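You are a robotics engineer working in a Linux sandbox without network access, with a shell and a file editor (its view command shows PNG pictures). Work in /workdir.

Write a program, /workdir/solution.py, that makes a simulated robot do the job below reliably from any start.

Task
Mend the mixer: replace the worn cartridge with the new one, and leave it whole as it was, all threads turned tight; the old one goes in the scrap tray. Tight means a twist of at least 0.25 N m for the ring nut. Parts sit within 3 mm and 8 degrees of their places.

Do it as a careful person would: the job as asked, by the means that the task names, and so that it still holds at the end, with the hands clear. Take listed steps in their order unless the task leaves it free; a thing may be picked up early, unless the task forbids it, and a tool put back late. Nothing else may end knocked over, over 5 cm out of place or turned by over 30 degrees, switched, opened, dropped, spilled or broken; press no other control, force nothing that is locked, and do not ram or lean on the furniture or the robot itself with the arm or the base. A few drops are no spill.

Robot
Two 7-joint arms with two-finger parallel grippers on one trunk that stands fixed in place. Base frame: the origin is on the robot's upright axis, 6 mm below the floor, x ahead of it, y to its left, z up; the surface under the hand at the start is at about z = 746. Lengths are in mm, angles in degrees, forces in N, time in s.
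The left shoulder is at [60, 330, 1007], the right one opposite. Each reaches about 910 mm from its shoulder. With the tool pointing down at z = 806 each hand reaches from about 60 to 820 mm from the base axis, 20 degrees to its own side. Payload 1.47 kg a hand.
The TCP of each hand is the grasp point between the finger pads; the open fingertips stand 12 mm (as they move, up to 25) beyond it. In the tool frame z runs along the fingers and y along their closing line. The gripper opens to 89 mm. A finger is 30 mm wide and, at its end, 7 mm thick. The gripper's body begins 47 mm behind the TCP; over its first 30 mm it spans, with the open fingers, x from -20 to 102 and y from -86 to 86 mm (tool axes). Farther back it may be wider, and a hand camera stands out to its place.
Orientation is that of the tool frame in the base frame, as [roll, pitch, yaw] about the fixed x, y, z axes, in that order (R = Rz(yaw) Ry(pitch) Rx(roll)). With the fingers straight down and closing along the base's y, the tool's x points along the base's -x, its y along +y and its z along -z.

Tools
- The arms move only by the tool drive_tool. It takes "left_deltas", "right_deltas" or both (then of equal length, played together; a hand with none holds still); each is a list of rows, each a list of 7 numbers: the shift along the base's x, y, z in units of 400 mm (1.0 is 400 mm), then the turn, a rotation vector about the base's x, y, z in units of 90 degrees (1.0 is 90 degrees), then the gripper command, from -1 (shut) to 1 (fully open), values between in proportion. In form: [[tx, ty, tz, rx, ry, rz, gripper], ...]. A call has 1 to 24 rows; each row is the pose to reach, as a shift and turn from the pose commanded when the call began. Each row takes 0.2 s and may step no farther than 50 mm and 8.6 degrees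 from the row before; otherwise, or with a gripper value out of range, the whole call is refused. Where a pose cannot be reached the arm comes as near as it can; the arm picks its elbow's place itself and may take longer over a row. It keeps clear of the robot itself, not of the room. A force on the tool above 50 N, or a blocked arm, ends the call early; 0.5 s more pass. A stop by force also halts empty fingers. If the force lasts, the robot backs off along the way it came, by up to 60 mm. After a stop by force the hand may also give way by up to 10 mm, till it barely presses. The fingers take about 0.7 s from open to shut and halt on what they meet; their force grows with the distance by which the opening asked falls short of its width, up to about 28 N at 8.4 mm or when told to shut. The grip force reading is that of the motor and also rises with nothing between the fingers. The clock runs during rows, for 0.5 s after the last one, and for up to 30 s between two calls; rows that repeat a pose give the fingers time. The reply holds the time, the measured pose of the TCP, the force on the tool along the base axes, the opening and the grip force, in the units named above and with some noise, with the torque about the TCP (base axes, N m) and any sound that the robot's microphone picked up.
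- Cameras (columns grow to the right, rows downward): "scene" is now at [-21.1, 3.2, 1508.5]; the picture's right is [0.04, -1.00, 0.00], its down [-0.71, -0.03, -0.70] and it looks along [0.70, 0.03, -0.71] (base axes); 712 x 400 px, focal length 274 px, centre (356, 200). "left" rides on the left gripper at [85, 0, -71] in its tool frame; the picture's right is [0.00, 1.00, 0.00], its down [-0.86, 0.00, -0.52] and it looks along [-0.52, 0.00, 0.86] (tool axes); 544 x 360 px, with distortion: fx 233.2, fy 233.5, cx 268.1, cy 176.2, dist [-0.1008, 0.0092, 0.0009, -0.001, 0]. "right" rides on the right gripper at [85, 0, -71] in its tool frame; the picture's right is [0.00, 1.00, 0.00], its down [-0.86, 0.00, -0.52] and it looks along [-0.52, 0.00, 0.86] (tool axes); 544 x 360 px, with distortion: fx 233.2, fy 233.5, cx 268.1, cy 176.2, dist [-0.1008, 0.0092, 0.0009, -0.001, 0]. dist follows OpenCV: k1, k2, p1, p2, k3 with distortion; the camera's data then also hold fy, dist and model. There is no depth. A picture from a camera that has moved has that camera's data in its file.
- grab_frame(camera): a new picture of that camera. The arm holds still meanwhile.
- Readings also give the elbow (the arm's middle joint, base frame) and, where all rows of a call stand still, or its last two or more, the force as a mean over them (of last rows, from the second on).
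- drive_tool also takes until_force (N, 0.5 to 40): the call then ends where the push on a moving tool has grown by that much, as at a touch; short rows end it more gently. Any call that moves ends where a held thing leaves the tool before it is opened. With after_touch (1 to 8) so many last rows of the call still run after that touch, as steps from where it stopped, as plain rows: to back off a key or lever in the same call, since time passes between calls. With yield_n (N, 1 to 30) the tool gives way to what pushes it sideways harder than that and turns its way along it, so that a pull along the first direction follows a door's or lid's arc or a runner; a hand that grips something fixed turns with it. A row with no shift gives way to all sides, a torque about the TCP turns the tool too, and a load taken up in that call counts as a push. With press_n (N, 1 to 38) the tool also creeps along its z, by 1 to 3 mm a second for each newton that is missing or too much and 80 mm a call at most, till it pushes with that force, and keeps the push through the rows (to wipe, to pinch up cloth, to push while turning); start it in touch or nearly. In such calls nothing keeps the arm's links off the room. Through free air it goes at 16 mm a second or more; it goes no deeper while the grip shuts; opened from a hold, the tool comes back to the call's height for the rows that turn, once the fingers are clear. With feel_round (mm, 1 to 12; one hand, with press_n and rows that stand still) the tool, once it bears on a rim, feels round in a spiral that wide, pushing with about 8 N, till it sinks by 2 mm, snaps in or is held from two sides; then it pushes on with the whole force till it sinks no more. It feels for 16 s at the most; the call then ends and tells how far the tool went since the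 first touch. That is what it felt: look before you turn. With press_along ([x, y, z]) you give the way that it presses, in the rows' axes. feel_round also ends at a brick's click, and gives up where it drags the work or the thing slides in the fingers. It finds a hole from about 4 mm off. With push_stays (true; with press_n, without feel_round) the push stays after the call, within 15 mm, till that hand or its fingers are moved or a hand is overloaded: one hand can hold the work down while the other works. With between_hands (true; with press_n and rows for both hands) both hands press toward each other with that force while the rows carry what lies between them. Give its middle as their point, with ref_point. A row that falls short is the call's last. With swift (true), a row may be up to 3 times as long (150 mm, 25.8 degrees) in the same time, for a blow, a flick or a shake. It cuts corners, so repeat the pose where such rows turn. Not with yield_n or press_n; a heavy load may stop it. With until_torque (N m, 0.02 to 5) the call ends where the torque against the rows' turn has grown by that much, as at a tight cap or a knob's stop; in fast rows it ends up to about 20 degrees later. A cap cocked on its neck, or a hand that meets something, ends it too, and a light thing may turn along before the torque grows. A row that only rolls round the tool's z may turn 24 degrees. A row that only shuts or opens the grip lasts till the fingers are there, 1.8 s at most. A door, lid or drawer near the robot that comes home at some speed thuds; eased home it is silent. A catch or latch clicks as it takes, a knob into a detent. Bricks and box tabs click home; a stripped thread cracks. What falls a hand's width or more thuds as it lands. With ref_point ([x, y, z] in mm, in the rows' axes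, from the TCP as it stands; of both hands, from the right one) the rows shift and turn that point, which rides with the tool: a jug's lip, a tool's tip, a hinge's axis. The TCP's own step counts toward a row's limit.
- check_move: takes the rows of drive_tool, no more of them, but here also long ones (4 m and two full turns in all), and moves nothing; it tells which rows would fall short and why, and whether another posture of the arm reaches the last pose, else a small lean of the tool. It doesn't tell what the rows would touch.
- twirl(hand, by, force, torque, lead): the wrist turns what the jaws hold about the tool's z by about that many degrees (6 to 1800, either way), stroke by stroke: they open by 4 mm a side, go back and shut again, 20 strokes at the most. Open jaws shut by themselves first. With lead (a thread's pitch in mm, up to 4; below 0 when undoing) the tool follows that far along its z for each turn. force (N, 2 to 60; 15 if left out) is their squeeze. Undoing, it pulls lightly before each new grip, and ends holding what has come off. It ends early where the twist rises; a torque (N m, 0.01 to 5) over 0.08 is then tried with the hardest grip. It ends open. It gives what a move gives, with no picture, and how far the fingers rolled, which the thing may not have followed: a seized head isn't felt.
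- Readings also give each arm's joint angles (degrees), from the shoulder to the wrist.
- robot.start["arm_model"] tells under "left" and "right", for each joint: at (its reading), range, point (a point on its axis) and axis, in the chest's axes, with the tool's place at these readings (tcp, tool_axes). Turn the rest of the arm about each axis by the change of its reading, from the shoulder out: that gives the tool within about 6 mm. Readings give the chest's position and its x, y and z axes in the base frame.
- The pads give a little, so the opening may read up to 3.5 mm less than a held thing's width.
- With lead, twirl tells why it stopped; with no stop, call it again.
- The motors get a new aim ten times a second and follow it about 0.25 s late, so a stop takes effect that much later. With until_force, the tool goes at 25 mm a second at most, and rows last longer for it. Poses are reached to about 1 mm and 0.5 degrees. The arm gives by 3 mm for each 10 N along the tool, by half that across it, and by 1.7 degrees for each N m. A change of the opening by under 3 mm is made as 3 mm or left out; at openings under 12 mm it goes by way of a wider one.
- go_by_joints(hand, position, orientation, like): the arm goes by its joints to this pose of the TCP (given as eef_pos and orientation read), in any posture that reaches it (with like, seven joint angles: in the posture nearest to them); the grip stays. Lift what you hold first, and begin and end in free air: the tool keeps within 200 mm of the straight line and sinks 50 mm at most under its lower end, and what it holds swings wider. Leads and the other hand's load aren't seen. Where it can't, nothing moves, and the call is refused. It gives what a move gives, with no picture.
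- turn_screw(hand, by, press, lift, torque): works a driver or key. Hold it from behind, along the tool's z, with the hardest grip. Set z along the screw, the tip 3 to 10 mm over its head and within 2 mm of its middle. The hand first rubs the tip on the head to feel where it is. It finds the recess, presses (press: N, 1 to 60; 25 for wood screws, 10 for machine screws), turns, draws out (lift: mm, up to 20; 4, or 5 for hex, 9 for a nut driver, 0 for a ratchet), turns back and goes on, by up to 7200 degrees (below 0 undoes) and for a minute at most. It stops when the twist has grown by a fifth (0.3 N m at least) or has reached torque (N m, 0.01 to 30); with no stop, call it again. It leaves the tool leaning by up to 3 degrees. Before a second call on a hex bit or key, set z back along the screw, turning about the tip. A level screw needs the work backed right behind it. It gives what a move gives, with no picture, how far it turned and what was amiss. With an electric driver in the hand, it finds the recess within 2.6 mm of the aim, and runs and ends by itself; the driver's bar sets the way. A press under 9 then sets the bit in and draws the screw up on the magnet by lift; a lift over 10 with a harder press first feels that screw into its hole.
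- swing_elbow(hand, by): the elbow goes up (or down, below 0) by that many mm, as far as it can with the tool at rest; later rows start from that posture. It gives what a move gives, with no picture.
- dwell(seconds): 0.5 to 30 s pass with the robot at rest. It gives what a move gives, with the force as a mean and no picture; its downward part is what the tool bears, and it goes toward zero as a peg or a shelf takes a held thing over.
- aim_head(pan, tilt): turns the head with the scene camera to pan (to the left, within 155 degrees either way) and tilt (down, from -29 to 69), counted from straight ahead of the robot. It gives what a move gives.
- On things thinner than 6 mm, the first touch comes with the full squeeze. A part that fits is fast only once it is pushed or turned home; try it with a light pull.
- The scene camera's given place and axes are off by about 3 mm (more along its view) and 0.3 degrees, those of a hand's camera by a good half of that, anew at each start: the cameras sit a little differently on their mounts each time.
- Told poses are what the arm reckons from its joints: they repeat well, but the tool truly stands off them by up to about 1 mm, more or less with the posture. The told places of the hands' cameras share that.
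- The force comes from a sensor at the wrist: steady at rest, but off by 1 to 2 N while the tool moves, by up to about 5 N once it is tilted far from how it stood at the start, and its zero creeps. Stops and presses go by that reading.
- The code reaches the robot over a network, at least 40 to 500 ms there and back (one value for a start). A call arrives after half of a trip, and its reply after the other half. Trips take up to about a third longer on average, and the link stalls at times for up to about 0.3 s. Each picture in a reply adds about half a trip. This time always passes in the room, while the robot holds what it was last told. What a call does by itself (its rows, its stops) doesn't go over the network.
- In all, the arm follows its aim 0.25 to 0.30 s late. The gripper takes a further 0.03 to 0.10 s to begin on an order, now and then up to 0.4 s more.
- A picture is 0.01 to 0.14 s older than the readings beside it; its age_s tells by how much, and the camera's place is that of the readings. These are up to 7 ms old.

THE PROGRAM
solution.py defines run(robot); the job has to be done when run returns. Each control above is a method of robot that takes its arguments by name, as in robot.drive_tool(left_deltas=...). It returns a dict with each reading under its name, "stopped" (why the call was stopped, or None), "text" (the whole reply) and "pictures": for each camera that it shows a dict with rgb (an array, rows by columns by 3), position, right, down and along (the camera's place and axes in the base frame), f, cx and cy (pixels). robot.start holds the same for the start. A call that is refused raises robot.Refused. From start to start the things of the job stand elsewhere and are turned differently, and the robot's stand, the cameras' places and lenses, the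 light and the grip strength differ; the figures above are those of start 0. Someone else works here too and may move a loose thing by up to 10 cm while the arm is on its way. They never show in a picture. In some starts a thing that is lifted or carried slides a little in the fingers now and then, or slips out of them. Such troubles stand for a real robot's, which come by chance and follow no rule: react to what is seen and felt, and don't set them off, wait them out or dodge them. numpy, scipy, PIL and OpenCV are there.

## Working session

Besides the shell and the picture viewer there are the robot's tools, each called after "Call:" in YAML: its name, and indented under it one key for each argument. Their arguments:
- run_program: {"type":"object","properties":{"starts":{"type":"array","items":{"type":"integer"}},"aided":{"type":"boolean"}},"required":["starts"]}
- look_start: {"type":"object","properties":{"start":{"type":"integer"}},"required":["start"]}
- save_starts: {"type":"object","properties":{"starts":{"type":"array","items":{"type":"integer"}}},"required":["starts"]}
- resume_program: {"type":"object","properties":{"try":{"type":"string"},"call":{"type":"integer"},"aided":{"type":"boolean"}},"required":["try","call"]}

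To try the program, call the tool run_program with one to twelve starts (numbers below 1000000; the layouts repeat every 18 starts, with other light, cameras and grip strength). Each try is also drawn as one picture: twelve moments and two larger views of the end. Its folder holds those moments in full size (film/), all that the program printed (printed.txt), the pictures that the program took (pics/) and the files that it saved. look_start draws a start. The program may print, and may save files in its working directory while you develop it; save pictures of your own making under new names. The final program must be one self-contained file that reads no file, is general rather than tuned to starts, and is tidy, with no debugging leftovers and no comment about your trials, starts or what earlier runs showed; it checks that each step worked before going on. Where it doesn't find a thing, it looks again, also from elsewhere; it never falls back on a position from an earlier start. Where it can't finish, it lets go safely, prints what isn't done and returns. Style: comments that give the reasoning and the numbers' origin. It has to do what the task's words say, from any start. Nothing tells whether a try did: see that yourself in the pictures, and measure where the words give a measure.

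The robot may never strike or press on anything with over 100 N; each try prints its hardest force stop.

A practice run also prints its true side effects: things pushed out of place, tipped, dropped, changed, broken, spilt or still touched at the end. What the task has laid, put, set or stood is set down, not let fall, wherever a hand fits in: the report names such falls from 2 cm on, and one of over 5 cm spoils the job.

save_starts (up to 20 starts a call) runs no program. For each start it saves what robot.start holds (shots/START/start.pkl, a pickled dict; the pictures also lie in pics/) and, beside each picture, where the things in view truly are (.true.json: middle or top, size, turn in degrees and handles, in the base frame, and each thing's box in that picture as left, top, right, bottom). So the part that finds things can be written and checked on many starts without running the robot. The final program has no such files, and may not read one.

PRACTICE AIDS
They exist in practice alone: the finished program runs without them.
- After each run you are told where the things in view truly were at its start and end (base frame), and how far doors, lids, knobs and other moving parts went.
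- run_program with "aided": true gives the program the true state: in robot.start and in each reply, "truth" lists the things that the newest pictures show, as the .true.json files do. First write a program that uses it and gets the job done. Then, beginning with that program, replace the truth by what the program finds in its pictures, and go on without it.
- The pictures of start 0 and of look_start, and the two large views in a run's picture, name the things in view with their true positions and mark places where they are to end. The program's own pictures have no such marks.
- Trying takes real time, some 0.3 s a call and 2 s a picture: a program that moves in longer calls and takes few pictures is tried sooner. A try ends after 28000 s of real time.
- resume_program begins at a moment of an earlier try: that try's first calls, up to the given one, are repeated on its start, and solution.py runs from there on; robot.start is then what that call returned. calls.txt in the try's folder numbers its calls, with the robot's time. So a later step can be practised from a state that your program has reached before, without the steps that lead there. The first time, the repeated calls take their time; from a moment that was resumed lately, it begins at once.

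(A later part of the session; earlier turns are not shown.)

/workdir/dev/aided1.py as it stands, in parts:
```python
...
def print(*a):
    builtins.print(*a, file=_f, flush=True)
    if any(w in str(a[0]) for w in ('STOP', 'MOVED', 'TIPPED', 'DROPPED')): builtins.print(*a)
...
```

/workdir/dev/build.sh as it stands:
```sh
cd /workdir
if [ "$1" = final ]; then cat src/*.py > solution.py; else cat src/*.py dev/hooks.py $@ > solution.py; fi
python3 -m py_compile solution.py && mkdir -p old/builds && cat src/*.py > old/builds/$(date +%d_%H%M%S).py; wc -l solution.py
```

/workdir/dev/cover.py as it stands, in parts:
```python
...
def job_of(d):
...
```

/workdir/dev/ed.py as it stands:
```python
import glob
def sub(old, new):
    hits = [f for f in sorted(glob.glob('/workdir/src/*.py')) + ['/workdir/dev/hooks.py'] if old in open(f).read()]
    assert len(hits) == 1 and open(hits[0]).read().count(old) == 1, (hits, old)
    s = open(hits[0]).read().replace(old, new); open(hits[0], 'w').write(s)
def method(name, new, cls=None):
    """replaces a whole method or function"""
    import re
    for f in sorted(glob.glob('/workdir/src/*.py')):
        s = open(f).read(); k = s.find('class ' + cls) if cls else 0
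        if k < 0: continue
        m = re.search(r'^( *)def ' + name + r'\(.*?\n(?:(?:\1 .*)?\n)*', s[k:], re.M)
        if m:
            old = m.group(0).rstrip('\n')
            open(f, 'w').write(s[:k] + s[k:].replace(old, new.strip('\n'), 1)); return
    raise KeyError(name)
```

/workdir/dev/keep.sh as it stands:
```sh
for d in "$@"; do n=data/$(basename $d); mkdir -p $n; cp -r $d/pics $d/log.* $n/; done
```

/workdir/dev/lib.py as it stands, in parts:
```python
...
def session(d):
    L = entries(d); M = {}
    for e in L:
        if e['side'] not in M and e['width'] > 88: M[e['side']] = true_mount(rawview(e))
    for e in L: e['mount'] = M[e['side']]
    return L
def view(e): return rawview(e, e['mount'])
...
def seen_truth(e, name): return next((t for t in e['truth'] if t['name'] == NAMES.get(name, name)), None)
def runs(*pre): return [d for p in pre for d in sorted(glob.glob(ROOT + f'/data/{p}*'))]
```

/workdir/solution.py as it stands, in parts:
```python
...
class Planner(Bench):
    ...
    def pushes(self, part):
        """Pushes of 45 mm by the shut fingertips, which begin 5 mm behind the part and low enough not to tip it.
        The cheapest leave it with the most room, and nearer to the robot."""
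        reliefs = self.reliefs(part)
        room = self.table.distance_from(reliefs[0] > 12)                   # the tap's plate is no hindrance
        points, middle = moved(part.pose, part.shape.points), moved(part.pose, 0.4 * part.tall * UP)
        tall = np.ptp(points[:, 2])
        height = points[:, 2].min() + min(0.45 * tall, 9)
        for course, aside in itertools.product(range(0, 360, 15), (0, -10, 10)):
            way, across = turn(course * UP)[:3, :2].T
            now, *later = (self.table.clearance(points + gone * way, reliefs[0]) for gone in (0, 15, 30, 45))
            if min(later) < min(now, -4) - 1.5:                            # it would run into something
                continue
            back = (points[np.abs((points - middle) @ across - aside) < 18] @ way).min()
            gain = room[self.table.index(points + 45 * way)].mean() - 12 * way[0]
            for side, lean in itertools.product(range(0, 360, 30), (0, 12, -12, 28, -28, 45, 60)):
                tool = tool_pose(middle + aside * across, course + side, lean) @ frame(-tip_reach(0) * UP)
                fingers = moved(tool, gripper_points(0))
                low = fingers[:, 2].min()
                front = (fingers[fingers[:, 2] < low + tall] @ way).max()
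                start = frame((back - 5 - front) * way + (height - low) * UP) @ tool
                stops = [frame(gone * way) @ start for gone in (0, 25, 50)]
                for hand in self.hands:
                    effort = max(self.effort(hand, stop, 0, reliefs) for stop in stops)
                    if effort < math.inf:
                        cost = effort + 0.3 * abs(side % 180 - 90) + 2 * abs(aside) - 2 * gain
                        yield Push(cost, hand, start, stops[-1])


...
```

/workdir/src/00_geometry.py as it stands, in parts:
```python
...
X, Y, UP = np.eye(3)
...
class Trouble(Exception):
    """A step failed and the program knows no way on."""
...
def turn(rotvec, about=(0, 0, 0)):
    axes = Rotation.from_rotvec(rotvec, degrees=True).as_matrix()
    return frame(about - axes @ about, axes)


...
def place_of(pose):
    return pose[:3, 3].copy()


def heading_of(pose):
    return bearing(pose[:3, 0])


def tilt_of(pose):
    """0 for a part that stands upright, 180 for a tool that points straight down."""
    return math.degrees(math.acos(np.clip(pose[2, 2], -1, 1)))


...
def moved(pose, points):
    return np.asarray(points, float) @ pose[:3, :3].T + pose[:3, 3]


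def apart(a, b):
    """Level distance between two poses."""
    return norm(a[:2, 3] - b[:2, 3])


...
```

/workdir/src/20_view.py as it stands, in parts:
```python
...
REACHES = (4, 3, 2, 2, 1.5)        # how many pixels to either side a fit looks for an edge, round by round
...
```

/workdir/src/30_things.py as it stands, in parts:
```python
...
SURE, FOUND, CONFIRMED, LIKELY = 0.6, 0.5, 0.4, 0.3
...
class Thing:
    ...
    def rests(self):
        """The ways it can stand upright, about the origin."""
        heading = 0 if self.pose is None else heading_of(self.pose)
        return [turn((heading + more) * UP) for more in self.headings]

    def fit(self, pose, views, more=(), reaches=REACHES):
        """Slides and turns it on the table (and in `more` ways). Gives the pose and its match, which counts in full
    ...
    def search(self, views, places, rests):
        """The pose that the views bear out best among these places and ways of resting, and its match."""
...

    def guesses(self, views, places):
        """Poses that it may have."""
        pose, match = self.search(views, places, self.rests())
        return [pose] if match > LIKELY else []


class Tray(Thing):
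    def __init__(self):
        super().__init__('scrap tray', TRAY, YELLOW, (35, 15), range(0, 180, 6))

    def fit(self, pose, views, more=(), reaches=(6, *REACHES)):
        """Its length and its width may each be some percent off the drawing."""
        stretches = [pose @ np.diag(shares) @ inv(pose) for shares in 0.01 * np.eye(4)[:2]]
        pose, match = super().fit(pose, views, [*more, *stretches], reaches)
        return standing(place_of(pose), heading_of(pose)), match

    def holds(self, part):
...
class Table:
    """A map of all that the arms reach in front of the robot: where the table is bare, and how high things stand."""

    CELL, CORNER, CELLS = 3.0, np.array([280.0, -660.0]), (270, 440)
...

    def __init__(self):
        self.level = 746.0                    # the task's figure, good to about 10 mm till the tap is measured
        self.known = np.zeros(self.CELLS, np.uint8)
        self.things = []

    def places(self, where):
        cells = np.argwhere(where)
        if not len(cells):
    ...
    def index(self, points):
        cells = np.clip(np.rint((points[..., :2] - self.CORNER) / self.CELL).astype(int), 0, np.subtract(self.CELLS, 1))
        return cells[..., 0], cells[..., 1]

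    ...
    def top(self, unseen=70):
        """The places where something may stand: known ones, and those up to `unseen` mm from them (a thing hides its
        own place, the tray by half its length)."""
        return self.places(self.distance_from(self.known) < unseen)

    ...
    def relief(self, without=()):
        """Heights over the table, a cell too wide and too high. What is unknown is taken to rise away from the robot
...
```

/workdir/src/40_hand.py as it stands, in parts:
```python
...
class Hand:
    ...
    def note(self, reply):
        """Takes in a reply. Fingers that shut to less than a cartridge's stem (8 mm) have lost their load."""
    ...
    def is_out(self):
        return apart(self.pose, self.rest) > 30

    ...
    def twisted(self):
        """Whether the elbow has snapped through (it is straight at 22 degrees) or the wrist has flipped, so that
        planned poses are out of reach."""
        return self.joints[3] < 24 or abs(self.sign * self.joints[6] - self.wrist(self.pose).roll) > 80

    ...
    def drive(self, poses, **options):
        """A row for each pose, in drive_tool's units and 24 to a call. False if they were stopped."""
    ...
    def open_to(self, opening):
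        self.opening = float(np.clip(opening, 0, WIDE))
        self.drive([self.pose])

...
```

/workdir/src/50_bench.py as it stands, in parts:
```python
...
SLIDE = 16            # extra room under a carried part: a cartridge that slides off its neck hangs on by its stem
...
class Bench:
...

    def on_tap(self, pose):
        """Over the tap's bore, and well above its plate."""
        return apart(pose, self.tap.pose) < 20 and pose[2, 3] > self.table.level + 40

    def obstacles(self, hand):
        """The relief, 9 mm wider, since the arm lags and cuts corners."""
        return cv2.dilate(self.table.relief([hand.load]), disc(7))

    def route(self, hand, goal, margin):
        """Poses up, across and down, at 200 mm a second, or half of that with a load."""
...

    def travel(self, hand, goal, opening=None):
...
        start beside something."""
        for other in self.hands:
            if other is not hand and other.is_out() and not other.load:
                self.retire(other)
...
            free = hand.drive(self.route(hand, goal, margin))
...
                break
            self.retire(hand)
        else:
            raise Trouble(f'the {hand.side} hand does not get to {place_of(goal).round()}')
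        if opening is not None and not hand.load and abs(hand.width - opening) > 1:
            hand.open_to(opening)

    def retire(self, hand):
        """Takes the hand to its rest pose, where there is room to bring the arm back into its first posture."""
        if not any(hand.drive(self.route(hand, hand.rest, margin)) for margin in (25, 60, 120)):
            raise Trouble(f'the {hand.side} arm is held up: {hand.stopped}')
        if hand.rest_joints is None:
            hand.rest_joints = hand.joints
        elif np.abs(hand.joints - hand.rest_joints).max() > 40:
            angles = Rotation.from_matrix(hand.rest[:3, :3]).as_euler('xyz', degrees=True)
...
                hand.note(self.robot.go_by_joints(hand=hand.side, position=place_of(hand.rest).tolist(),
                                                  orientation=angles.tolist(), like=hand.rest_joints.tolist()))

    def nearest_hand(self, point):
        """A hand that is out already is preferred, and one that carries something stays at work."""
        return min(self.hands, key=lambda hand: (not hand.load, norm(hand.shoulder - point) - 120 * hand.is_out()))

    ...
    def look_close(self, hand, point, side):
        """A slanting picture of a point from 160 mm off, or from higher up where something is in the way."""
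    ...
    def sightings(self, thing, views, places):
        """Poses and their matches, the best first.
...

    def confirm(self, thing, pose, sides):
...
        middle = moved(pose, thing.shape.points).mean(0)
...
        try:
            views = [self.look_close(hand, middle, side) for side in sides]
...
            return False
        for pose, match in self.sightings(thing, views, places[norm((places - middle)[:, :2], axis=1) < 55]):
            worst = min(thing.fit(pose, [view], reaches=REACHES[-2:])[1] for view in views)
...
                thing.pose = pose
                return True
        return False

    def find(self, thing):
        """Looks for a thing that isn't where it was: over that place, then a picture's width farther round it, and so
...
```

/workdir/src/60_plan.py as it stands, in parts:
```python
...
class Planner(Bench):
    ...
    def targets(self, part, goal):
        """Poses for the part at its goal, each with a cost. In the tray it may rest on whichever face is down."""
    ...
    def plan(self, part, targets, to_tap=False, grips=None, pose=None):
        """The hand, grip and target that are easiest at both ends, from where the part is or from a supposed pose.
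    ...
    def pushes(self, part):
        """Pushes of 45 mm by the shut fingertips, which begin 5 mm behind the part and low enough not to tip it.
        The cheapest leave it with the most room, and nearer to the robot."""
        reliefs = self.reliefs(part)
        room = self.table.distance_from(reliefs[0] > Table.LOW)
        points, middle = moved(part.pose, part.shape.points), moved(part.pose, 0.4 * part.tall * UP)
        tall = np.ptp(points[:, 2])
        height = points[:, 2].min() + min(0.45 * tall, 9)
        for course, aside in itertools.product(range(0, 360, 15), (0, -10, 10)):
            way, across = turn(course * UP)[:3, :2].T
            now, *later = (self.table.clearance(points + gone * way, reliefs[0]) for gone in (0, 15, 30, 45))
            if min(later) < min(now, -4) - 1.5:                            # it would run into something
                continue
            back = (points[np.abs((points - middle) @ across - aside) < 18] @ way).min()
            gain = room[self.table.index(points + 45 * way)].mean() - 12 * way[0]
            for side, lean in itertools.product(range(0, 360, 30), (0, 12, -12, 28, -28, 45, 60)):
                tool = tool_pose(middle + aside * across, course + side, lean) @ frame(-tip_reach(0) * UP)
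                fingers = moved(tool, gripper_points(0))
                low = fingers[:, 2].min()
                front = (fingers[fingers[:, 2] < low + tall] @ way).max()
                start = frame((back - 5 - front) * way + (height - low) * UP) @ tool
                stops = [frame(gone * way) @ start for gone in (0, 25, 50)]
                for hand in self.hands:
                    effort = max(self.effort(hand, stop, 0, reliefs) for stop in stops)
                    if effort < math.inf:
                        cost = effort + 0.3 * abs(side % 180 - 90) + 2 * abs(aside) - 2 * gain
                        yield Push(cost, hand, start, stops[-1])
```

View /workdir/pics/m.png

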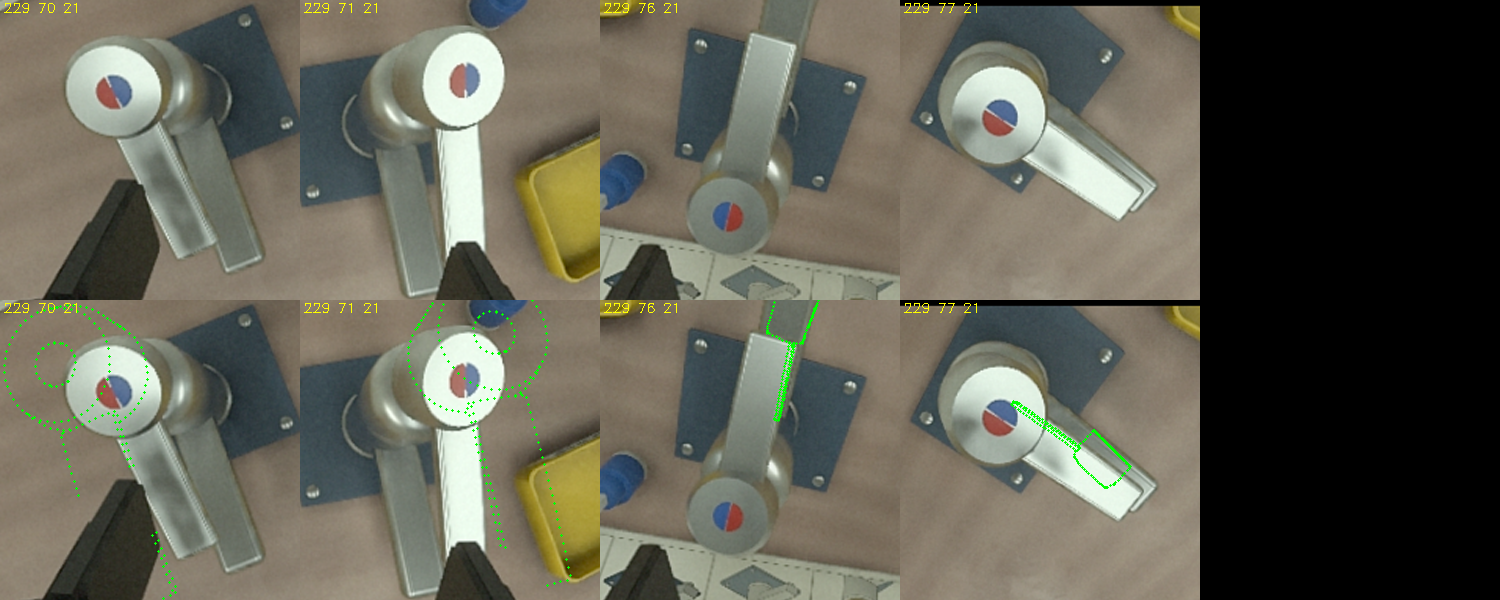

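```bash
cd /workdir
python3 - <<'E'
import sys; sys.path.insert(0,'dev')
from ed import *
method('guesses','''
    def guesses(self, views, places):
        """It may have fallen on another face, or back on the tap, straight or cocked. The stop ring's outline is the
        same either way up, and a cartridge doesn't stand on its stem."""
        def all_round(faces):
            return [turn(heading * UP) @ face for face in faces for heading in range(0, 360, 9)]

        ways = [(places, self.rests()), (places, all_round(self.lying @ turn(roll * UP) for roll in self.rolls))]
        if self.fixing in ('snap', 'thread'):
            ways.append((places, [rest @ self.upturned for rest in self.rests()]))
        if self.pose is not None and apart(self.pose, self.home) < 80:
            shifts = list(itertools.product(range(-10, 11, 2), range(-10, 11, 2), range(0, 45, 3)))
            ways.append((place_of(self.home) + np.outer(np.arange(45), UP), self.rests()))
            ways.append((place_of(self.home) + shifts, all_round(turn(tilt * Y) for tilt in (10, 20, 30))))
        return [pose for pose, match in (self.search(views, *way) for way in ways) if match > LIKELY]
''','Part')
method('confirm','''
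    def confirm(self, thing, pose, sides):
        """Looks closely at a sighting, which also shows what face is up. Likenesses in the edges of the tap or the card
        seldom match from both sides, but a pose under or among those has to be beyond doubt."""
        middle = moved(pose, thing.shape.points).mean(0)
        hand, places, low = self.nearest_hand(middle), self.table.top(), self.table.relief([thing]) < Table.LOW
        try:
            views = [self.look_close(hand, middle, side) for side in sides]
        except Trouble:                                                    # out of reach
            return False
        for pose, match in self.sightings(thing, views, places[norm((places - middle)[:, :2], axis=1) < 55]):
            worst = min(thing.fit(pose, [view], reaches=REACHES[-2:])[1] for view in views)
            in_the_open = low[self.table.index(moved(pose, thing.shape.points))].mean() > 0.5
            plain = tilt_of(pose) < 5 if self.on_tap(pose) else in_the_open
            if match > ((FOUND + CONFIRMED) / 2 if plain else SURE) and worst > (CONFIRMED + LIKELY) / 2:
                thing.pose = pose
                return True
        return False
''')
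sub('''    def on_tap(self, pose):
        """Over the tap's bore, and well above its plate."""
        return apart(pose, self.tap.pose) < 20 and pose[2, 3] > self.table.level + 40

''','')
sub('''    def obstacles(self, hand):''','''    def on_tap(self, pose):
        """Over the tap's bore, and well above its plate."""
        return apart(pose, self.tap.pose) < 20 and pose[2, 3] > self.table.level + 40

    def obstacles(self, hand):''')
sub('''    CELL, CORNER, CELLS = 3.0, np.array([280.0, -660.0]), (270, 440)
''','''    CELL, CORNER, CELLS = 3.0, np.array([280.0, -660.0]), (270, 440)
    LOW = 12                                  # a height that is no hindrance: over the tap's plate, under the rest
''')
sub('''reliefs[0] > 12)                   # the tap's plate is no hindrance''','''reliefs[0] > Table.LOW)''')
method('travel','''
    def travel(self, hand, goal, opening=None):
        """Goes to a pose in free air, once the other arm has made way; if that fails, or twists the arm at the first
        go, higher up and by way of the rest pose. Empty fingers change their opening only at the goal, since they may
        start beside something."""
        for other in self.hands:
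            if other is not hand and other.is_out() and not other.load:
                self.retire(other)
        for again, margin in enumerate((9 + SLIDE if hand.load else 9, 45, 90)):
            free = hand.drive(self.route(hand, goal, margin))
            if free and norm(place_of(hand.pose) - place_of(goal)) < 6 and (again or not hand.twisted()):
                break
            self.retire(hand)
        else:
            raise Trouble(f'the {hand.side} hand does not get to {place_of(goal).round()}')
        if opening is not None and not hand.load and abs(hand.width - opening) > 1:
            hand.open_to(opening)
''')
sub('''            hand.note(self.robot.go_by_joints(hand=hand.side, position=place_of(hand.rest).tolist(),
                                              orientation=angles.tolist(), like=hand.rest_joints.tolist()))
''','''            with contextlib.suppress(self.robot.Refused):                  # with a load there may be no way round
                hand.note(self.robot.go_by_joints(hand=hand.side, position=place_of(hand.rest).tolist(),
                                                  orientation=angles.tolist(), like=hand.rest_joints.tolist()))
''')
E
awk 'length>120' src/*.py; cat dev/cover.py | head -50
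```

```text
"""planning coverage for fallen parts"""
from lib import *
import random, time
class R: pass
def job_of(d):
    L=session(d); r=R(); r.start=pickle.load(open(ROOT+'/shots/0/start.pkl','rb')); j=Job(r)
    e=next(e for e in L if 'new cartridge' in e['poses']); j.table.level=e['level']; j.table.chart([view(x) for x in L[:6]])
    T=things(L); j.tap,j.tray,j.fitter=T['tap'],T['scrap tray'],j.hands[1]
    for n,t in T.items():
        t.pose=np.array(e['poses'][n])
        if isinstance(t,Part):
            t.home=raised(np.array(e['poses']['tap']),t.seat)
            if n!='new cartridge': t.pose=t.home
    for t in T.values(): j.table.enter(t)
    return j,T
def sample(j,T,name,face):
    order=['lever','dome','stop ring','ring nut','worn cartridge']
    for k,n in enumerate(order): T[n].pose=T[n].home if k>order.index(name) else standing((300,600,j.table.level))
    p=T[name]; rel=cv2.erode(j.table.relief([p]),disc(3))
    while True:
        r,a=random.uniform(40,100),random.uniform(-130,130)
        P=frame(moved(j.tap.pose@turn(a*UP),r*X))@turn(random.uniform(0,360)*UP)@p.faces()[face]
        c=j.table.clearance(moved(P,p.shape.points),rel)
        if c>-7.5: p.pose=raised(P,3.7*(c<-3)); return p
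if __name__=='__main__':
    random.seed(int(sys.argv[1])); F=[]; C=collections.defaultdict(collections.Counter)
    for d in runs('028')[int(sys.argv[1])%2::2]:
        j,T=job_of(d); out=[]
        j.take=lambda p,m: True
        j.hand_over=lambda p,h: out.append('pass')
        j.set_down=lambda p,h,t,*a: out.append('up' if tilt_of(t)<5 else 'aslies')
        def push(p):
            c,h,a,b=min(j.pushes(p),key=lambda x:x[0],default=[math.inf]*4)
            if c==math.inf: out.append('FAIL')
            else: out.append('push'); p.pose=frame(0.9*(place_of(b)-place_of(a)))@p.pose
        j.push_out=push
        for name,face in (('lever',0),('lever',1),('dome',0),('dome',1),('stop ring',0),('ring nut',2),('worn cartridge',1)):
            for _ in range(4):
                p=sample(j,T,name,face)
                if name=='lever' and face==1: p.pose=p.pose@turn(random.choice((-98,98))*UP)
                out.clear()
                while len(out)<4 and (not out or out[-1]=='push'): j.rearrange(p)
                C[name,face]['+'.join(out)]+=1
                if out[-1] in('FAIL','push'): F.append((d,name,{n:t.pose for n,t in T.items()})); print(d[-3:],name,face,place_of(inv(j.tap.pose)@p.pose).round(),round(heading_of(inv(j.tap.pose)@p.pose)))
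    for k,v in C.items(): print(k,dict(v))
    pickle.dump(F,open(f'/tmp/fail{sys.argv[1]}.pkl','wb'))
```

```bash
cd /workdir/dev; cat > t30.py <<'E'
from cover import *
d=runs('045_start229')[0]; L=session(d); j,T=job_of(d); p=T['lever']
for ks in ((70,71),(72,73),(76,77)):
    p.pose=np.array(L[70]['poses']['lever']); V=[view(L[k]) for k in ks]; t=seen_truth(L[ks[0]],'lever'); t0=time.process_time()
    places=j.table.top(12)
    if ks[0]==76: places=places[norm((places-t['centre'])[:,:2],axis=1)<55]
    S=j.sightings(p,V,places)
    print(ks,t and (t['centre'],t['tilt'],t['yaw']),round(time.process_time()-t0))
    for P,m in S: print('  ',round(m,2),place_of(P).round(1),round(heading_of(P)),round(tilt_of(P)))
    if S and j.on_tap(S[0][0]):
        p.pose=S[0][0]; m=j.plan(p,j.targets(p,'tap'),True); print('   plan',m and (m.cost,heading_of(m.grip),tilt_of(m.grip)))
E
python3 t30.py
```

```text
(70, 71) ([673.0, 193.0, 875.0], 21, -86.0) 43
   0.89 [706.7 195.  871.1] -178 21
   plan (np.float64(21.11510650487376), 140.0, 175.00000000000009)
(72, 73) ([673.0, 193.0, 875.0], 21, -86.0) 25
   0.45 [704.8 197.7 860.6] -174 10
   0.44 [828.7 283.9 758.4] 27 90
   plan (np.float64(9.846868998101467), 160.0, 179.99999852122068)
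(76, 77) ([673.0, 193.0, 875.0], 21, -86.0) 17
   0.76 [705.7 194.5 870.6] -178 17
   0.47 [618.  179.6 761.1] -2 90
   plan (np.float64(17.560527184037213), 170.0, 180.0)
```

```bash
cd /workdir; python3 - <<'E'
import sys; sys.path.insert(0,'dev')
from ed import *
sub('''    def guesses(self, views, places):
        """Poses that it may have."""
        pose, match = self.search(views, places, self.rests())
        return [pose] if match > LIKELY else []
''','''    def haunts(self, places):
        """Where to search for it: places, each lot with the ways in which it may rest there."""
        return [(places, self.rests())]

    def guesses(self, views, places):
        finds = [self.search(views, *haunt) for haunt in self.haunts(places)]
        return [pose for pose, match in finds if match > LIKELY]
''')
method('guesses','''
    def haunts(self, places):
        """It may have fallen on another face, or back on the tap, straight or cocked. The stop ring's outline is the
        same either way up, and a cartridge doesn't stand on its stem."""
        def all_round(faces):
            return [turn(heading * UP) @ face for face in faces for heading in range(0, 360, 9)]

        haunts = [(places, self.rests()), (places, all_round(self.lying @ turn(roll * UP) for roll in self.rolls))]
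        if self.fixing in ('snap', 'thread'):
            haunts.append((places, [rest @ self.upturned for rest in self.rests()]))
        if self.pose is not None and apart(self.pose, self.home) < 80:
            shifts = list(itertools.product(range(-10, 11, 2), range(-10, 11, 2), range(0, 45, 3)))
            haunts.append((place_of(self.home) + np.outer(np.arange(45), UP), self.rests()))
            haunts.append((place_of(self.home) + shifts, all_round(turn(tilt * Y) for tilt in (10, 20, 30))))
        return haunts
''','Part')
E
awk 'length>120' src/*.py; cd dev; python3 t30.py | head -3; cd ..; sh dev/build.sh final; cp -r src old/src_unaided1
```

```text
(70, 71) ([673.0, 193.0, 875.0], 21, -86.0) 45
   0.89 [706.7 195.  871.1] -178 21
   plan (np.float64(21.11510650487376), 140.0, 175.00000000000009)
1601 solution.py
```

Call:
run_program:
  starts: [300,301,302,303,304,305,306,307,308,309,310,311]

```text
start 300: the program ran to its end; ended at 755 s after 340 calls; force stops 0; side effects: none; picture: runs/046_start300/film.png
truly, at the start (base frame, mm): new cartridge middle [745.0, -64.0, 779.0], turned 55.0 degrees; dome cover middle [678.0, 74.0, 844.0], turned -90.0 degrees; tap lever middle [648.0, 74.0, 877.0], turned -90.0 degrees; scrap top [666.0, -233.0, 747.0], turned -169.0 degrees
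truly, at the end (base frame, mm): dome cover middle [678.0, 74.0, 844.0], turned -90.0 degrees; tap lever middle [648.0, 74.0, 877.0], turned -90.0 degrees; worn cartridge middle [667.0, -230.0, 783.0], turned -137.0 degrees; scrap top [666.0, -233.0, 747.0], turned -169.0 degrees

start 301: the program ran to its end; ended at 1377 s after 459 calls; force stops 0; side effects: none; picture: runs/046_start301/film.png
truly, at the start (base frame, mm): new cartridge middle [793.0, 91.0, 777.0], turned 104.0 degrees; dome cover middle [706.0, 196.0, 841.0], turned -86.0 degrees; tap lever middle [676.0, 194.0, 875.0], turned -86.0 degrees; scrap top [624.0, 29.0, 745.0], turned 108.0 degrees; scrap tray middle [624.0, 29.0, 754.0], turned 108.0 degrees
truly, at the end (base frame, mm): new cartridge middle [816.0, 107.0, 757.0], turned 135.0 degrees; hot stop ring middle [514.0, 153.0, 745.0], turned -86.0 degrees; ring nut middle [629.0, 447.0, 748.0], turned -92.0 degrees; dome cover middle [532.0, 273.0, 759.0], turned -87.0 degrees; tap lever middle [646.0, 349.0, 755.0], turned -86.0 degrees; worn cartridge middle [624.0, 31.0, 781.0], turned -102.0 degrees; scrap top [624.0, 29.0, 745.0], turned 108.0 degrees
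Stopped: no hand can get at the new cartridge. Not done: new cartridge to the tap; ring nut to the tap; stop ring to the tap; dome to the tap; lever to the tap.

start 302: the program ran to its end; ended at 720 s after 315 calls; force stops 0; side effects: none; picture: runs/046_start302/film.png
truly, at the start (base frame, mm): new cartridge middle [652.0, -27.0, 766.0], turned 163.0 degrees; dome cover middle [719.0, 103.0, 826.0], turned -83.0 degrees; tap lever middle [691.0, 100.0, 857.0], turned -83.0 degrees; scrap top [889.0, -162.0, 735.0], turned -110.0 degrees
truly, at the end (base frame, mm): dome cover middle [719.0, 103.0, 826.0], turned -94.0 degrees; tap lever middle [691.0, 100.0, 857.0], turned -83.0 degrees; worn cartridge middle [887.0, -161.0, 769.0], turned -136.0 degrees; scrap top [889.0, -162.0, 735.0], turned -110.0 degrees

start 303: the program ran to its end; ended at 697 s after 296 calls; force stops 0; side effects: none; picture: runs/046_start303/film.png
truly, at the start (base frame, mm): new cartridge middle [540.0, 200.0, 777.0], turned -164.0 degrees; dome cover middle [686.0, 278.0, 840.0], turned -84.0 degrees; tap lever middle [657.0, 275.0, 873.0], turned -84.0 degrees; scrap top [602.0, -56.0, 745.0], turned -59.0 degrees; scrap tray middle [602.0, -56.0, 755.0], turned -59.0 degrees
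truly, at the end (base frame, mm): dome cover middle [686.0, 278.0, 840.0], turned -84.0 degrees; tap lever middle [657.0, 275.0, 873.0], turned -84.0 degrees; worn cartridge middle [601.0, -53.0, 781.0], turned -119.0 degrees; scrap top [602.0, -56.0, 745.0], turned -59.0 degrees

start 304: the program ran to its end; ended at 705 s after 293 calls; force stops 0; side effects: none; picture: runs/046_start304/film.png
truly, at the start (base frame, mm): new cartridge middle [719.0, 37.0, 768.0], turned -21.0 degrees; dome cover middle [699.0, 164.0, 829.0], turned -93.0 degrees; tap lever middle [671.0, 165.0, 860.0], turned -93.0 degrees; scrap top [571.0, -50.0, 738.0], turned 136.0 degrees; scrap tray middle [571.0, -50.0, 747.0], turned 136.0 degrees
truly, at the end (base frame, mm): dome cover middle [699.0, 164.0, 829.0], turned -93.0 degrees; tap lever middle [671.0, 166.0, 860.0], turned -94.0 degrees; worn cartridge middle [572.0, -49.0, 772.0], turned -119.0 degrees; scrap top [571.0, -50.0, 738.0], turned 136.0 degrees

start 305: the program ran to its end; ended at 827 s after 340 calls; force stops 0; side effects: none; picture: runs/046_start305/film.png
truly, at the start (base frame, mm): new cartridge middle [648.0, -88.0, 786.0], turned 77.0 degrees; dome cover middle [686.0, 119.0, 852.0], turned -88.0 degrees; tap lever middle [655.0, 118.0, 886.0], turned -88.0 degrees; scrap top [788.0, -75.0, 752.0], turned -97.0 degrees
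truly, at the end (base frame, mm): dome cover middle [686.0, 119.0, 852.0], turned -88.0 degrees; tap lever middle [655.0, 118.0, 886.0], turned -88.0 degrees; worn cartridge middle [791.0, -72.0, 790.0], turned 129.0 degrees; scrap top [788.0, -75.0, 752.0], turned -97.0 degrees

start 306: the program ran to its end; ended at 681 s after 290 calls; force stops 0; side effects: none; picture: runs/046_start306/film.png
truly, at the start (base frame, mm): new cartridge middle [689.0, -25.0, 781.0], turned 138.0 degrees; dome cover middle [703.0, 111.0, 842.0], turned -91.0 degrees; tap lever middle [673.0, 111.0, 874.0], turned -91.0 degrees; scrap top [674.0, -177.0, 749.0], turned -114.0 degrees
truly, at the end (base frame, mm): dome cover middle [703.0, 111.0, 842.0], turned -91.0 degrees; tap lever middle [673.0, 111.0, 874.0], turned -90.0 degrees; worn cartridge middle [674.0, -176.0, 784.0], turned -114.0 degrees; scrap top [674.0, -177.0, 749.0], turned -114.0 degrees

start 307: the program ran to its end; ended at 649 s after 284 calls; force stops 0; side effects: none; picture: runs/046_start307/film.png
truly, at the start (base frame, mm): new cartridge middle [722.0, -26.0, 779.0], turned 88.0 degrees; dome cover middle [680.0, 137.0, 844.0], turned -88.0 degrees; tap lever middle [649.0, 136.0, 878.0], turned -88.0 degrees; scrap top [611.0, -83.0, 746.0], turned -5.0 degrees
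truly, at the end (base frame, mm): dome cover middle [680.0, 137.0, 844.0], turned -88.0 degrees; tap lever middle [649.0, 136.0, 878.0], turned -88.0 degrees; worn cartridge middle [610.0, -82.0, 783.0], turned -109.0 degrees; scrap top [611.0, -83.0, 746.0], turned -5.0 degrees

start 308: the program ran to its end; ended at 764 s after 284 calls; force stops 0; side effects: none; picture: runs/046_start308/film.png
truly, at the start (base frame, mm): new cartridge middle [693.0, 118.0, 770.0], turned -87.0 degrees; dome cover middle [690.0, 208.0, 830.0], turned -92.0 degrees; tap lever middle [661.0, 209.0, 862.0], turned -92.0 degrees; scrap top [568.0, 48.0, 740.0], turned -85.0 degrees; scrap tray middle [568.0, 48.0, 749.0], turned -85.0 degrees
truly, at the end (base frame, mm): dome cover middle [690.0, 208.0, 830.0], turned -93.0 degrees; tap lever middle [661.0, 209.0, 862.0], turned -92.0 degrees; worn cartridge middle [568.0, 50.0, 774.0], turned -114.0 degrees; scrap top [568.0, 48.0, 740.0], turned -85.0 degrees

start 309: the program ran to its end; ended at 177 s after 54 calls; force stops 0; side effects: none; picture: runs/046_start309/film.png
truly, at the start (base frame, mm): new cartridge middle [642.0, -207.0, 768.0], turned -112.0 degrees; dome cover middle [710.0, 128.0, 831.0], turned -88.0 degrees; tap lever middle [680.0, 127.0, 864.0], turned -88.0 degrees; scrap top [805.0, -190.0, 736.0], turned -76.0 degrees
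truly, at the end (base frame, mm): new cartridge middle [642.0, -207.0, 768.0], turned -112.0 degrees; dome cover middle [710.0, 128.0, 831.0], turned -88.0 degrees; tap lever middle [535.0, 29.0, 746.0], turned -89.0 degrees; scrap top [805.0, -190.0, 736.0], turned -76.0 degrees
Stopped: the lever does not come off. Not done: lever to the table; dome to the table; stop ring to the table; ring nut to the table; worn cartridge to the tray; new cartridge to the tap; ring nut to the tap; stop ring to the tap; dome to the tap; lever to the tap.

start 310: the program ran to its end; ended at 884 s after 349 calls; force stops 0; side effects: none; picture: runs/046_start310/film.png
truly, at the start (base frame, mm): new cartridge middle [657.0, -19.0, 770.0], turned -110.0 degrees; dome cover middle [717.0, 88.0, 832.0], turned -92.0 degrees; tap lever middle [688.0, 90.0, 864.0], turned -92.0 degrees; scrap top [584.0, -162.0, 739.0], turned 55.0 degrees; scrap tray middle [584.0, -162.0, 748.0], turned 55.0 degrees
truly, at the end (base frame, mm): dome cover middle [717.0, 88.0, 832.0], turned -92.0 degrees; tap lever middle [688.0, 90.0, 864.0], turned -94.0 degrees; worn cartridge middle [584.0, -162.0, 774.0], turned -110.0 degrees; scrap top [584.0, -162.0, 739.0], turned 55.0 degrees

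start 311: the program ran to its end; ended at 726 s after 281 calls; force stops 0; side effects: none; picture: runs/046_start311/film.png
truly, at the start (base frame, mm): new cartridge middle [551.0, -18.0, 771.0], turned 152.0 degrees; dome cover middle [676.0, 149.0, 834.0], turned -89.0 degrees; tap lever middle [646.0, 149.0, 867.0], turned -89.0 degrees; scrap top [689.0, -28.0, 739.0], turned 24.0 degrees
truly, at the end (base frame, mm): dome cover middle [676.0, 149.0, 834.0], turned -89.0 degrees; tap lever middle [646.0, 149.0, 867.0], turned -89.0 degrees; worn cartridge middle [692.0, -29.0, 775.0], turned -95.0 degrees; scrap top [689.0, -28.0, 739.0], turned 24.0 degrees
```

```bash
cd /workdir; ls runs/046_start309; sed -n 24,54p runs/046_start309/calls.txt | cut -c1-220
```

```text
calls.txt
film
film.png
pics
printed.txt
solution.py
24 93.5 s drive_tool
25 93.9 s grab_frame
26 126.6 s drive_tool
27 128.1 s drive_tool
28 130.9 s drive_tool
29 132.0 s drive_tool
30 133.3 s drive_tool
31 134.5 s drive_tool
32 136.1 s drive_tool
33 137.4 s drive_tool
34 138.8 s drive_tool
35 140.2 s drive_tool
36 141.5 s drive_tool
37 142.9 s drive_tool
38 144.2 s drive_tool
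39 145.6 s drive_tool
40 147.0 s drive_tool
41 148.4 s drive_tool
42 149.7 s drive_tool
43 151.6 s drive_tool
44 152.7 s drive_tool
45 154.1 s drive_tool
46 159.9 s drive_tool
47 160.2 s grab_frame
48 163.0 s drive_tool
49 166.4 s drive_tool
50 167.7 s drive_tool
51 169.1 s drive_tool
52 169.5 s grab_frame
53 172.1 s drive_tool
54 177.0 s drive_tool
```

View /workdir/runs/046_start301/film.png

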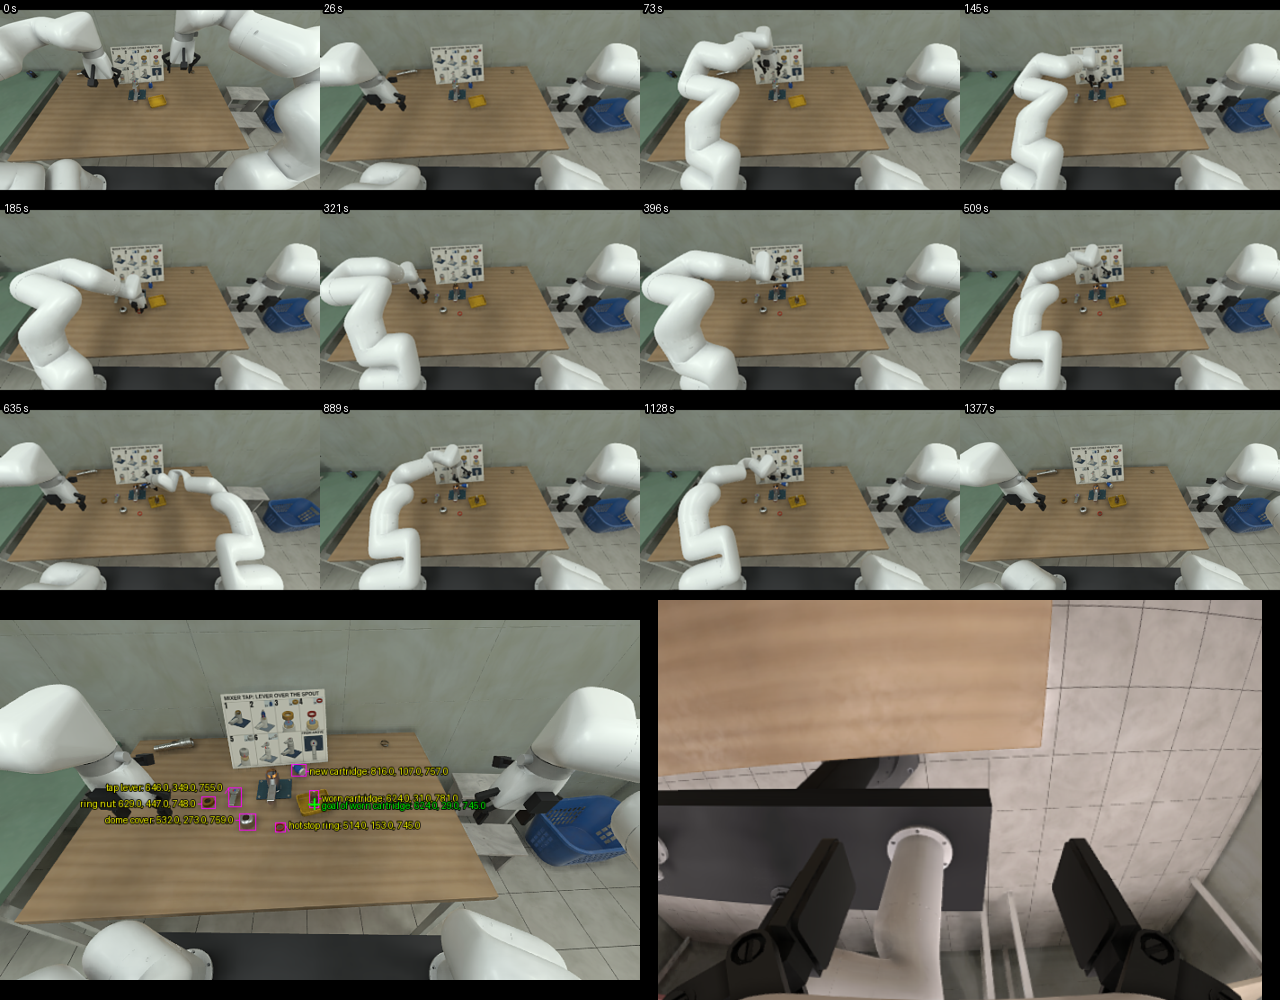

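```bash
cd /workdir; sh dev/build.sh
```

```text
1729 solution.py
```

Call:
run_program:
  starts: [301,309]
  aided: true

```text
start 301: the program ran to its end; ended at 801 s after 361 calls; force stops 0; side effects: none; picture: runs/047_start301/film.png
truly, at the start (base frame, mm): new cartridge middle [793.0, 91.0, 777.0], turned 104.0 degrees; dome cover middle [706.0, 196.0, 841.0], turned -86.0 degrees; tap lever middle [676.0, 194.0, 875.0], turned -86.0 degrees; scrap top [624.0, 29.0, 745.0], turned 108.0 degrees; scrap tray middle [624.0, 29.0, 754.0], turned 108.0 degrees
truly, at the end (base frame, mm): dome cover middle [706.0, 196.0, 841.0], turned -117.0 degrees; tap lever middle [676.0, 194.0, 875.0], turned -86.0 degrees; worn cartridge middle [623.0, 31.0, 781.0], turned -101.0 degrees; scrap top [624.0, 29.0, 745.0], turned 108.0 degrees

start 309: the program ran to its end; ended at 1006 s after 384 calls; force stops 0; side effects: none; picture: runs/047_start309/film.png
truly, at the start (base frame, mm): new cartridge middle [642.0, -207.0, 768.0], turned -112.0 degrees; dome cover middle [710.0, 128.0, 831.0], turned -88.0 degrees; tap lever middle [680.0, 127.0, 864.0], turned -88.0 degrees; scrap top [805.0, -190.0, 736.0], turned -76.0 degrees
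truly, at the end (base frame, mm): dome cover middle [710.0, 128.0, 831.0], turned -88.0 degrees; tap lever middle [680.0, 127.0, 864.0], turned -89.0 degrees; worn cartridge middle [805.0, -188.0, 772.0], turned -109.0 degrees; scrap top [805.0, -190.0, 736.0], turned -76.0 degrees
```

```bash
cd /workdir; N=20 python3 dev/brief.py 047; sed -n 5,12p data/047_start309/log.txt | cut -c1-170; grep -n -A28 "bring worn" data/047_start301/log.txt | sed 's/  */ /g' | cut -c1-170; echo; grep -h -B3 "take_off \(lever\|dome\|worn\)" data/0[2-4]*/log.txt | grep "strain" | awk '{for(i=1;i<=NF;i++) if($i=="peak") print int($(i+1)/3)*3}' | sort -n | uniq -c
```

```text
== 047_start301  801 c361 p55  END cpu 88
c213 p32 find ring nut m0.94 [617 436 742] h-176 t0 ERR [0 0 2] yaw 3 tt 0 
c286 p46 find dome m0.64 [519 271 742] h-176 t0 ERR [0 1 1] yaw 31 tt 0 
== 047_start309 1006 c384 p61  END cpu 147
c156 p24 find worn m0.53 [475 14 750] h164 t90 ERR [0 1 0] yaw -91 tt 90 
c181 p30 find worn m0.64 [465 -24 731] h-129 t0 ERR [ 0 0 -1] yaw 1 tt 0 
c263 p44 find ring nut m0.96 [509 105 731] h-178 t0 ERR [-1 0 -1] yaw 180 tt 0 
  92 c 25 p 8    plan lever left cost 10 side 170 lean 0 -> [673.  279.  732.6] h-178.2 t0.0 
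 129 c 28 p 8     sink False 
 133 c 31 p 8     grasp lever True dw -0.2 F 27.7 
 140 c 36 p 8        said: heard: pop
 141 c 37 p 8     strain +1 True n6 gone 25.0 peak 20.7 side 2.7 gap 24.8 
 142 c 38 p 8    take_off lever True 
 147 c 40 p 9     regard lever m0.86 d[ 0.1 -0.   0. ] rot[-0.  -0.   0.7] ERR [ 0.8 -0.4  0.3] yaw -0.8 truetilt 0 
 153 c 42 p 9     sink True gap -0.6 
65: 365 c129 p18 bring worn cartridge None 
66- 365 c129 p18 plan new cartridge None 
67- 365 c129 p18 plan new cartridge left cost 112 side -160 lean -28 -> [481. 66. 742.2] h-176.4 t0.0 
68- 371 c131 p19 check new cartridge True m0.63 [792.1 90.8 742.2] h12.5 t0.0 ERR [0.5 0.1 1.3] yaw -1.5 truetilt 0 
69- 377 c134 p19 sink False 
70- 377 c135 p20 check new cartridge True m0.68 [791. 90.5 742.2] h15.1 t0.0 ERR [-0.6 -0.1 1.3] yaw 1.1 truetilt 0 
71- 383 c141 p20 grasp new cartridge True dw 0.1 F 28.0 
72- 383 c141 p20 pick_up new cartridge True 
73- 392 c144 p21 regard new cartridge m0.86 d[-0. -0.2 0. ] rot[-0.4 0. -0.7] ERR [-1.3 -0.5 0.1] yaw 1.5 truetilt 0 
74- 397 c146 p21 sink True gap -1.1 
75- 399 c149 p22 check new cartridge True m0.73 [482.5 66.3 742.2] h-176.4 t0.0 ERR [1.1 0.2 1.3] yaw 0.6 truetilt 0 
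76- 399 c149 p22 set_down new cartridge True 
77- 399 c149 p22 rearrange new cartridge None 
78- 399 c149 p22 advance new cartridge False 
79- 399 c149 p22 plan new cartridge left cost 25 side 0 lean 0 -> [706.2 196.4 803.5] h-176.4 t0.0 
80- 408 c152 p23 check new cartridge True m0.82 [481.5 66.4 742.2] h-176.7 t0.0 ERR [0.2 0.3 1.3] yaw 0.3 truetilt 0 
81- 412 c154 p23 sink False 
82- 412 c155 p24 check new cartridge True m0.70 [481.1 66.3 742.2] h-177.3 t0.0 ERR [-0.3 0.3 1.3] yaw -0.3 truetilt 0 
83- 418 c161 p24 grasp new cartridge True dw 0.5 F 27.8 
84- 418 c161 p24 pick_up new cartridge True 
85- 425 c164 p25 regard new cartridge m0.78 d[ 0. -0.1 0. ] rot[-0. -0. 0.1] ERR [ 0.4 0.3 -0.3] yaw 0.5 truetilt 0 
86- 434 c170 p25 sink True gap 30.5 
87- 451 c186 p25 strain -1 False n16 gone 31.8 peak 17.1 side 4.4 gap -1.3 
88- 451 c186 p25 push_in new cartridge True 
89- 451 c186 p25 slide_on new cartridge True 
90- 453 c189 p26 rise -0.50 score 72 next 45
91- 453 c189 p26 seated new cartridge True 
92- 453 c189 p26 fasten new cartridge True 
93- 453 c189 p26 advance new cartridge True 

      2 0
      1 3
      4 6
     61 9
     52 12
     87 15
     44 18
      3 21
```

```bash
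cd /workdir; cat > solution.py <<'E'
def run(robot):
    print(' | '.join(l for l in robot.start['text'].split('\n') if not l.startswith(('right_','chest','head','left_joint','left_elbow'))))
E
```

```text
(no output)
```

Call:
resume_program:
  try: "046_start309"
  call: 31

```text
start 309: the program ran to its end; ended at 135 s after 0 calls; force stops 0; side effects: none; picture: runs/048_start309/film.png
truly, at the start (base frame, mm): new cartridge middle [642.0, -207.0, 768.0], turned -112.0 degrees; dome cover middle [710.0, 128.0, 831.0], turned -88.0 degrees; tap lever middle [680.0, 127.0, 864.0], turned -88.0 degrees; scrap top [805.0, -190.0, 736.0], turned -76.0 degrees
truly, at the end (base frame, mm): new cartridge middle [642.0, -207.0, 768.0], turned -112.0 degrees; dome cover middle [710.0, 128.0, 831.0], turned -88.0 degrees; tap lever middle [680.0, 127.0, 864.0], turned -88.0 degrees; scrap top [805.0, -190.0, 736.0], turned -76.0 degrees; leaflet middle [913.0, 167.0, 870.0], turned -94.0 degrees; scrap tray middle [805.0, -190.0, 746.0], turned -76.0 degrees
t: 134.5 | left_eef_pos: [709.6, 127.8, 876.3] | left_orientation: [179.9, 0.2, -7.9] | left_wrist_force: [0.0, -0.1, 0.2] | left_wrist_torque: [0.01, -0.01, 0.0] | left_grip_width: 52.8 | left_gripper_force: 0.0 | left joints allow a turn about the tool's z of: [200.0, -170.0]
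```

Call:
resume_program:
  try: "046_start309"
  call: 37

```text
start 309: the program ran to its end; ended at 143 s after 0 calls; force stops 0; side effects: mx lever is still touched; picture: runs/049_start309/film.png
truly, at the start (base frame, mm): new cartridge middle [642.0, -207.0, 768.0], turned -112.0 degrees; dome cover middle [710.0, 128.0, 831.0], turned -88.0 degrees; tap lever middle [680.0, 127.0, 864.0], turned -88.0 degrees; scrap top [805.0, -190.0, 736.0], turned -76.0 degrees
truly, at the end (base frame, mm): new cartridge middle [642.0, -207.0, 768.0], turned -112.0 degrees; dome cover middle [710.0, 128.0, 831.0], turned -88.0 degrees; tap lever middle [680.0, 127.0, 864.0], turned -88.0 degrees; scrap top [805.0, -190.0, 736.0], turned -76.0 degrees; leaflet middle [913.0, 167.0, 870.0], turned -94.0 degrees; scrap tray middle [805.0, -190.0, 746.0], turned -76.0 degrees
t: 142.9 | left_eef_pos: [710.0, 127.8, 877.1] | left_orientation: [179.9, 0.6, -8.0] | left_wrist_force: [2.8, 0.6, -21.9] | left_wrist_torque: [-0.14, -0.18, -0.04] | left_grip_width: 40.8 | left_gripper_force: 27.8 | left joints allow a turn about the tool's z of: [200.0, -170.0]
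```

Call:
resume_program:
  try: "046_start309"
  call: 42

```text
start 309: the program ran to its end; ended at 150 s after 0 calls; force stops 0; side effects: mx lever is still touched; picture: runs/050_start309/film.png
truly, at the start (base frame, mm): new cartridge middle [642.0, -207.0, 768.0], turned -112.0 degrees; dome cover middle [710.0, 128.0, 831.0], turned -88.0 degrees; tap lever middle [680.0, 127.0, 864.0], turned -88.0 degrees; scrap top [805.0, -190.0, 736.0], turned -76.0 degrees
truly, at the end (base frame, mm): new cartridge middle [642.0, -207.0, 768.0], turned -112.0 degrees; dome cover middle [710.0, 128.0, 831.0], turned -88.0 degrees; tap lever middle [680.0, 127.0, 864.0], turned -88.0 degrees; scrap top [805.0, -190.0, 736.0], turned -76.0 degrees; leaflet middle [913.0, 167.0, 870.0], turned -94.0 degrees; scrap tray middle [805.0, -190.0, 746.0], turned -76.0 degrees
t: 149.7 | left_eef_pos: [710.1, 127.8, 877.1] | left_orientation: [180.0, 0.8, -8.0] | left_wrist_force: [3.7, -0.3, -21.3] | left_wrist_torque: [-0.05, -0.06, -0.24] | left_grip_width: 40.8 | left_gripper_force: 27.8 | left joints allow a turn about the tool's z of: [200.0, -170.0]
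```

Call:
resume_program:
  try: "046_start309"
  call: 43

```text
start 309: the program ran to its end; ended at 152 s after 0 calls; force stops 0; side effects: mx lever is still touched; picture: runs/051_start309/film.png
truly, at the start (base frame, mm): new cartridge middle [642.0, -207.0, 768.0], turned -112.0 degrees; dome cover middle [710.0, 128.0, 831.0], turned -88.0 degrees; tap lever middle [680.0, 127.0, 864.0], turned -88.0 degrees; scrap top [805.0, -190.0, 736.0], turned -76.0 degrees
truly, at the end (base frame, mm): new cartridge middle [642.0, -207.0, 768.0], turned -112.0 degrees; dome cover middle [710.0, 128.0, 831.0], turned -88.0 degrees; tap lever middle [680.0, 127.0, 864.0], turned -88.0 degrees; scrap top [805.0, -190.0, 736.0], turned -76.0 degrees; leaflet middle [913.0, 167.0, 870.0], turned -94.0 degrees; scrap tray middle [805.0, -190.0, 746.0], turned -76.0 degrees
t: 151.6 | left_eef_pos: [710.1, 127.8, 877.1] | left_orientation: [180.0, 0.7, -8.1] | left_wrist_force: [-2.6, 2.3, -0.3] | left_wrist_torque: [0.02, 0.04, -0.02] | left_grip_width: 40.8 | left_gripper_force: 27.8 | left joints allow a turn about the tool's z of: [200.0, -170.0] | stops so far: 1 | stopped in row 2 (left hand): the arm was blocked; the commanded pose is now the measured one
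```

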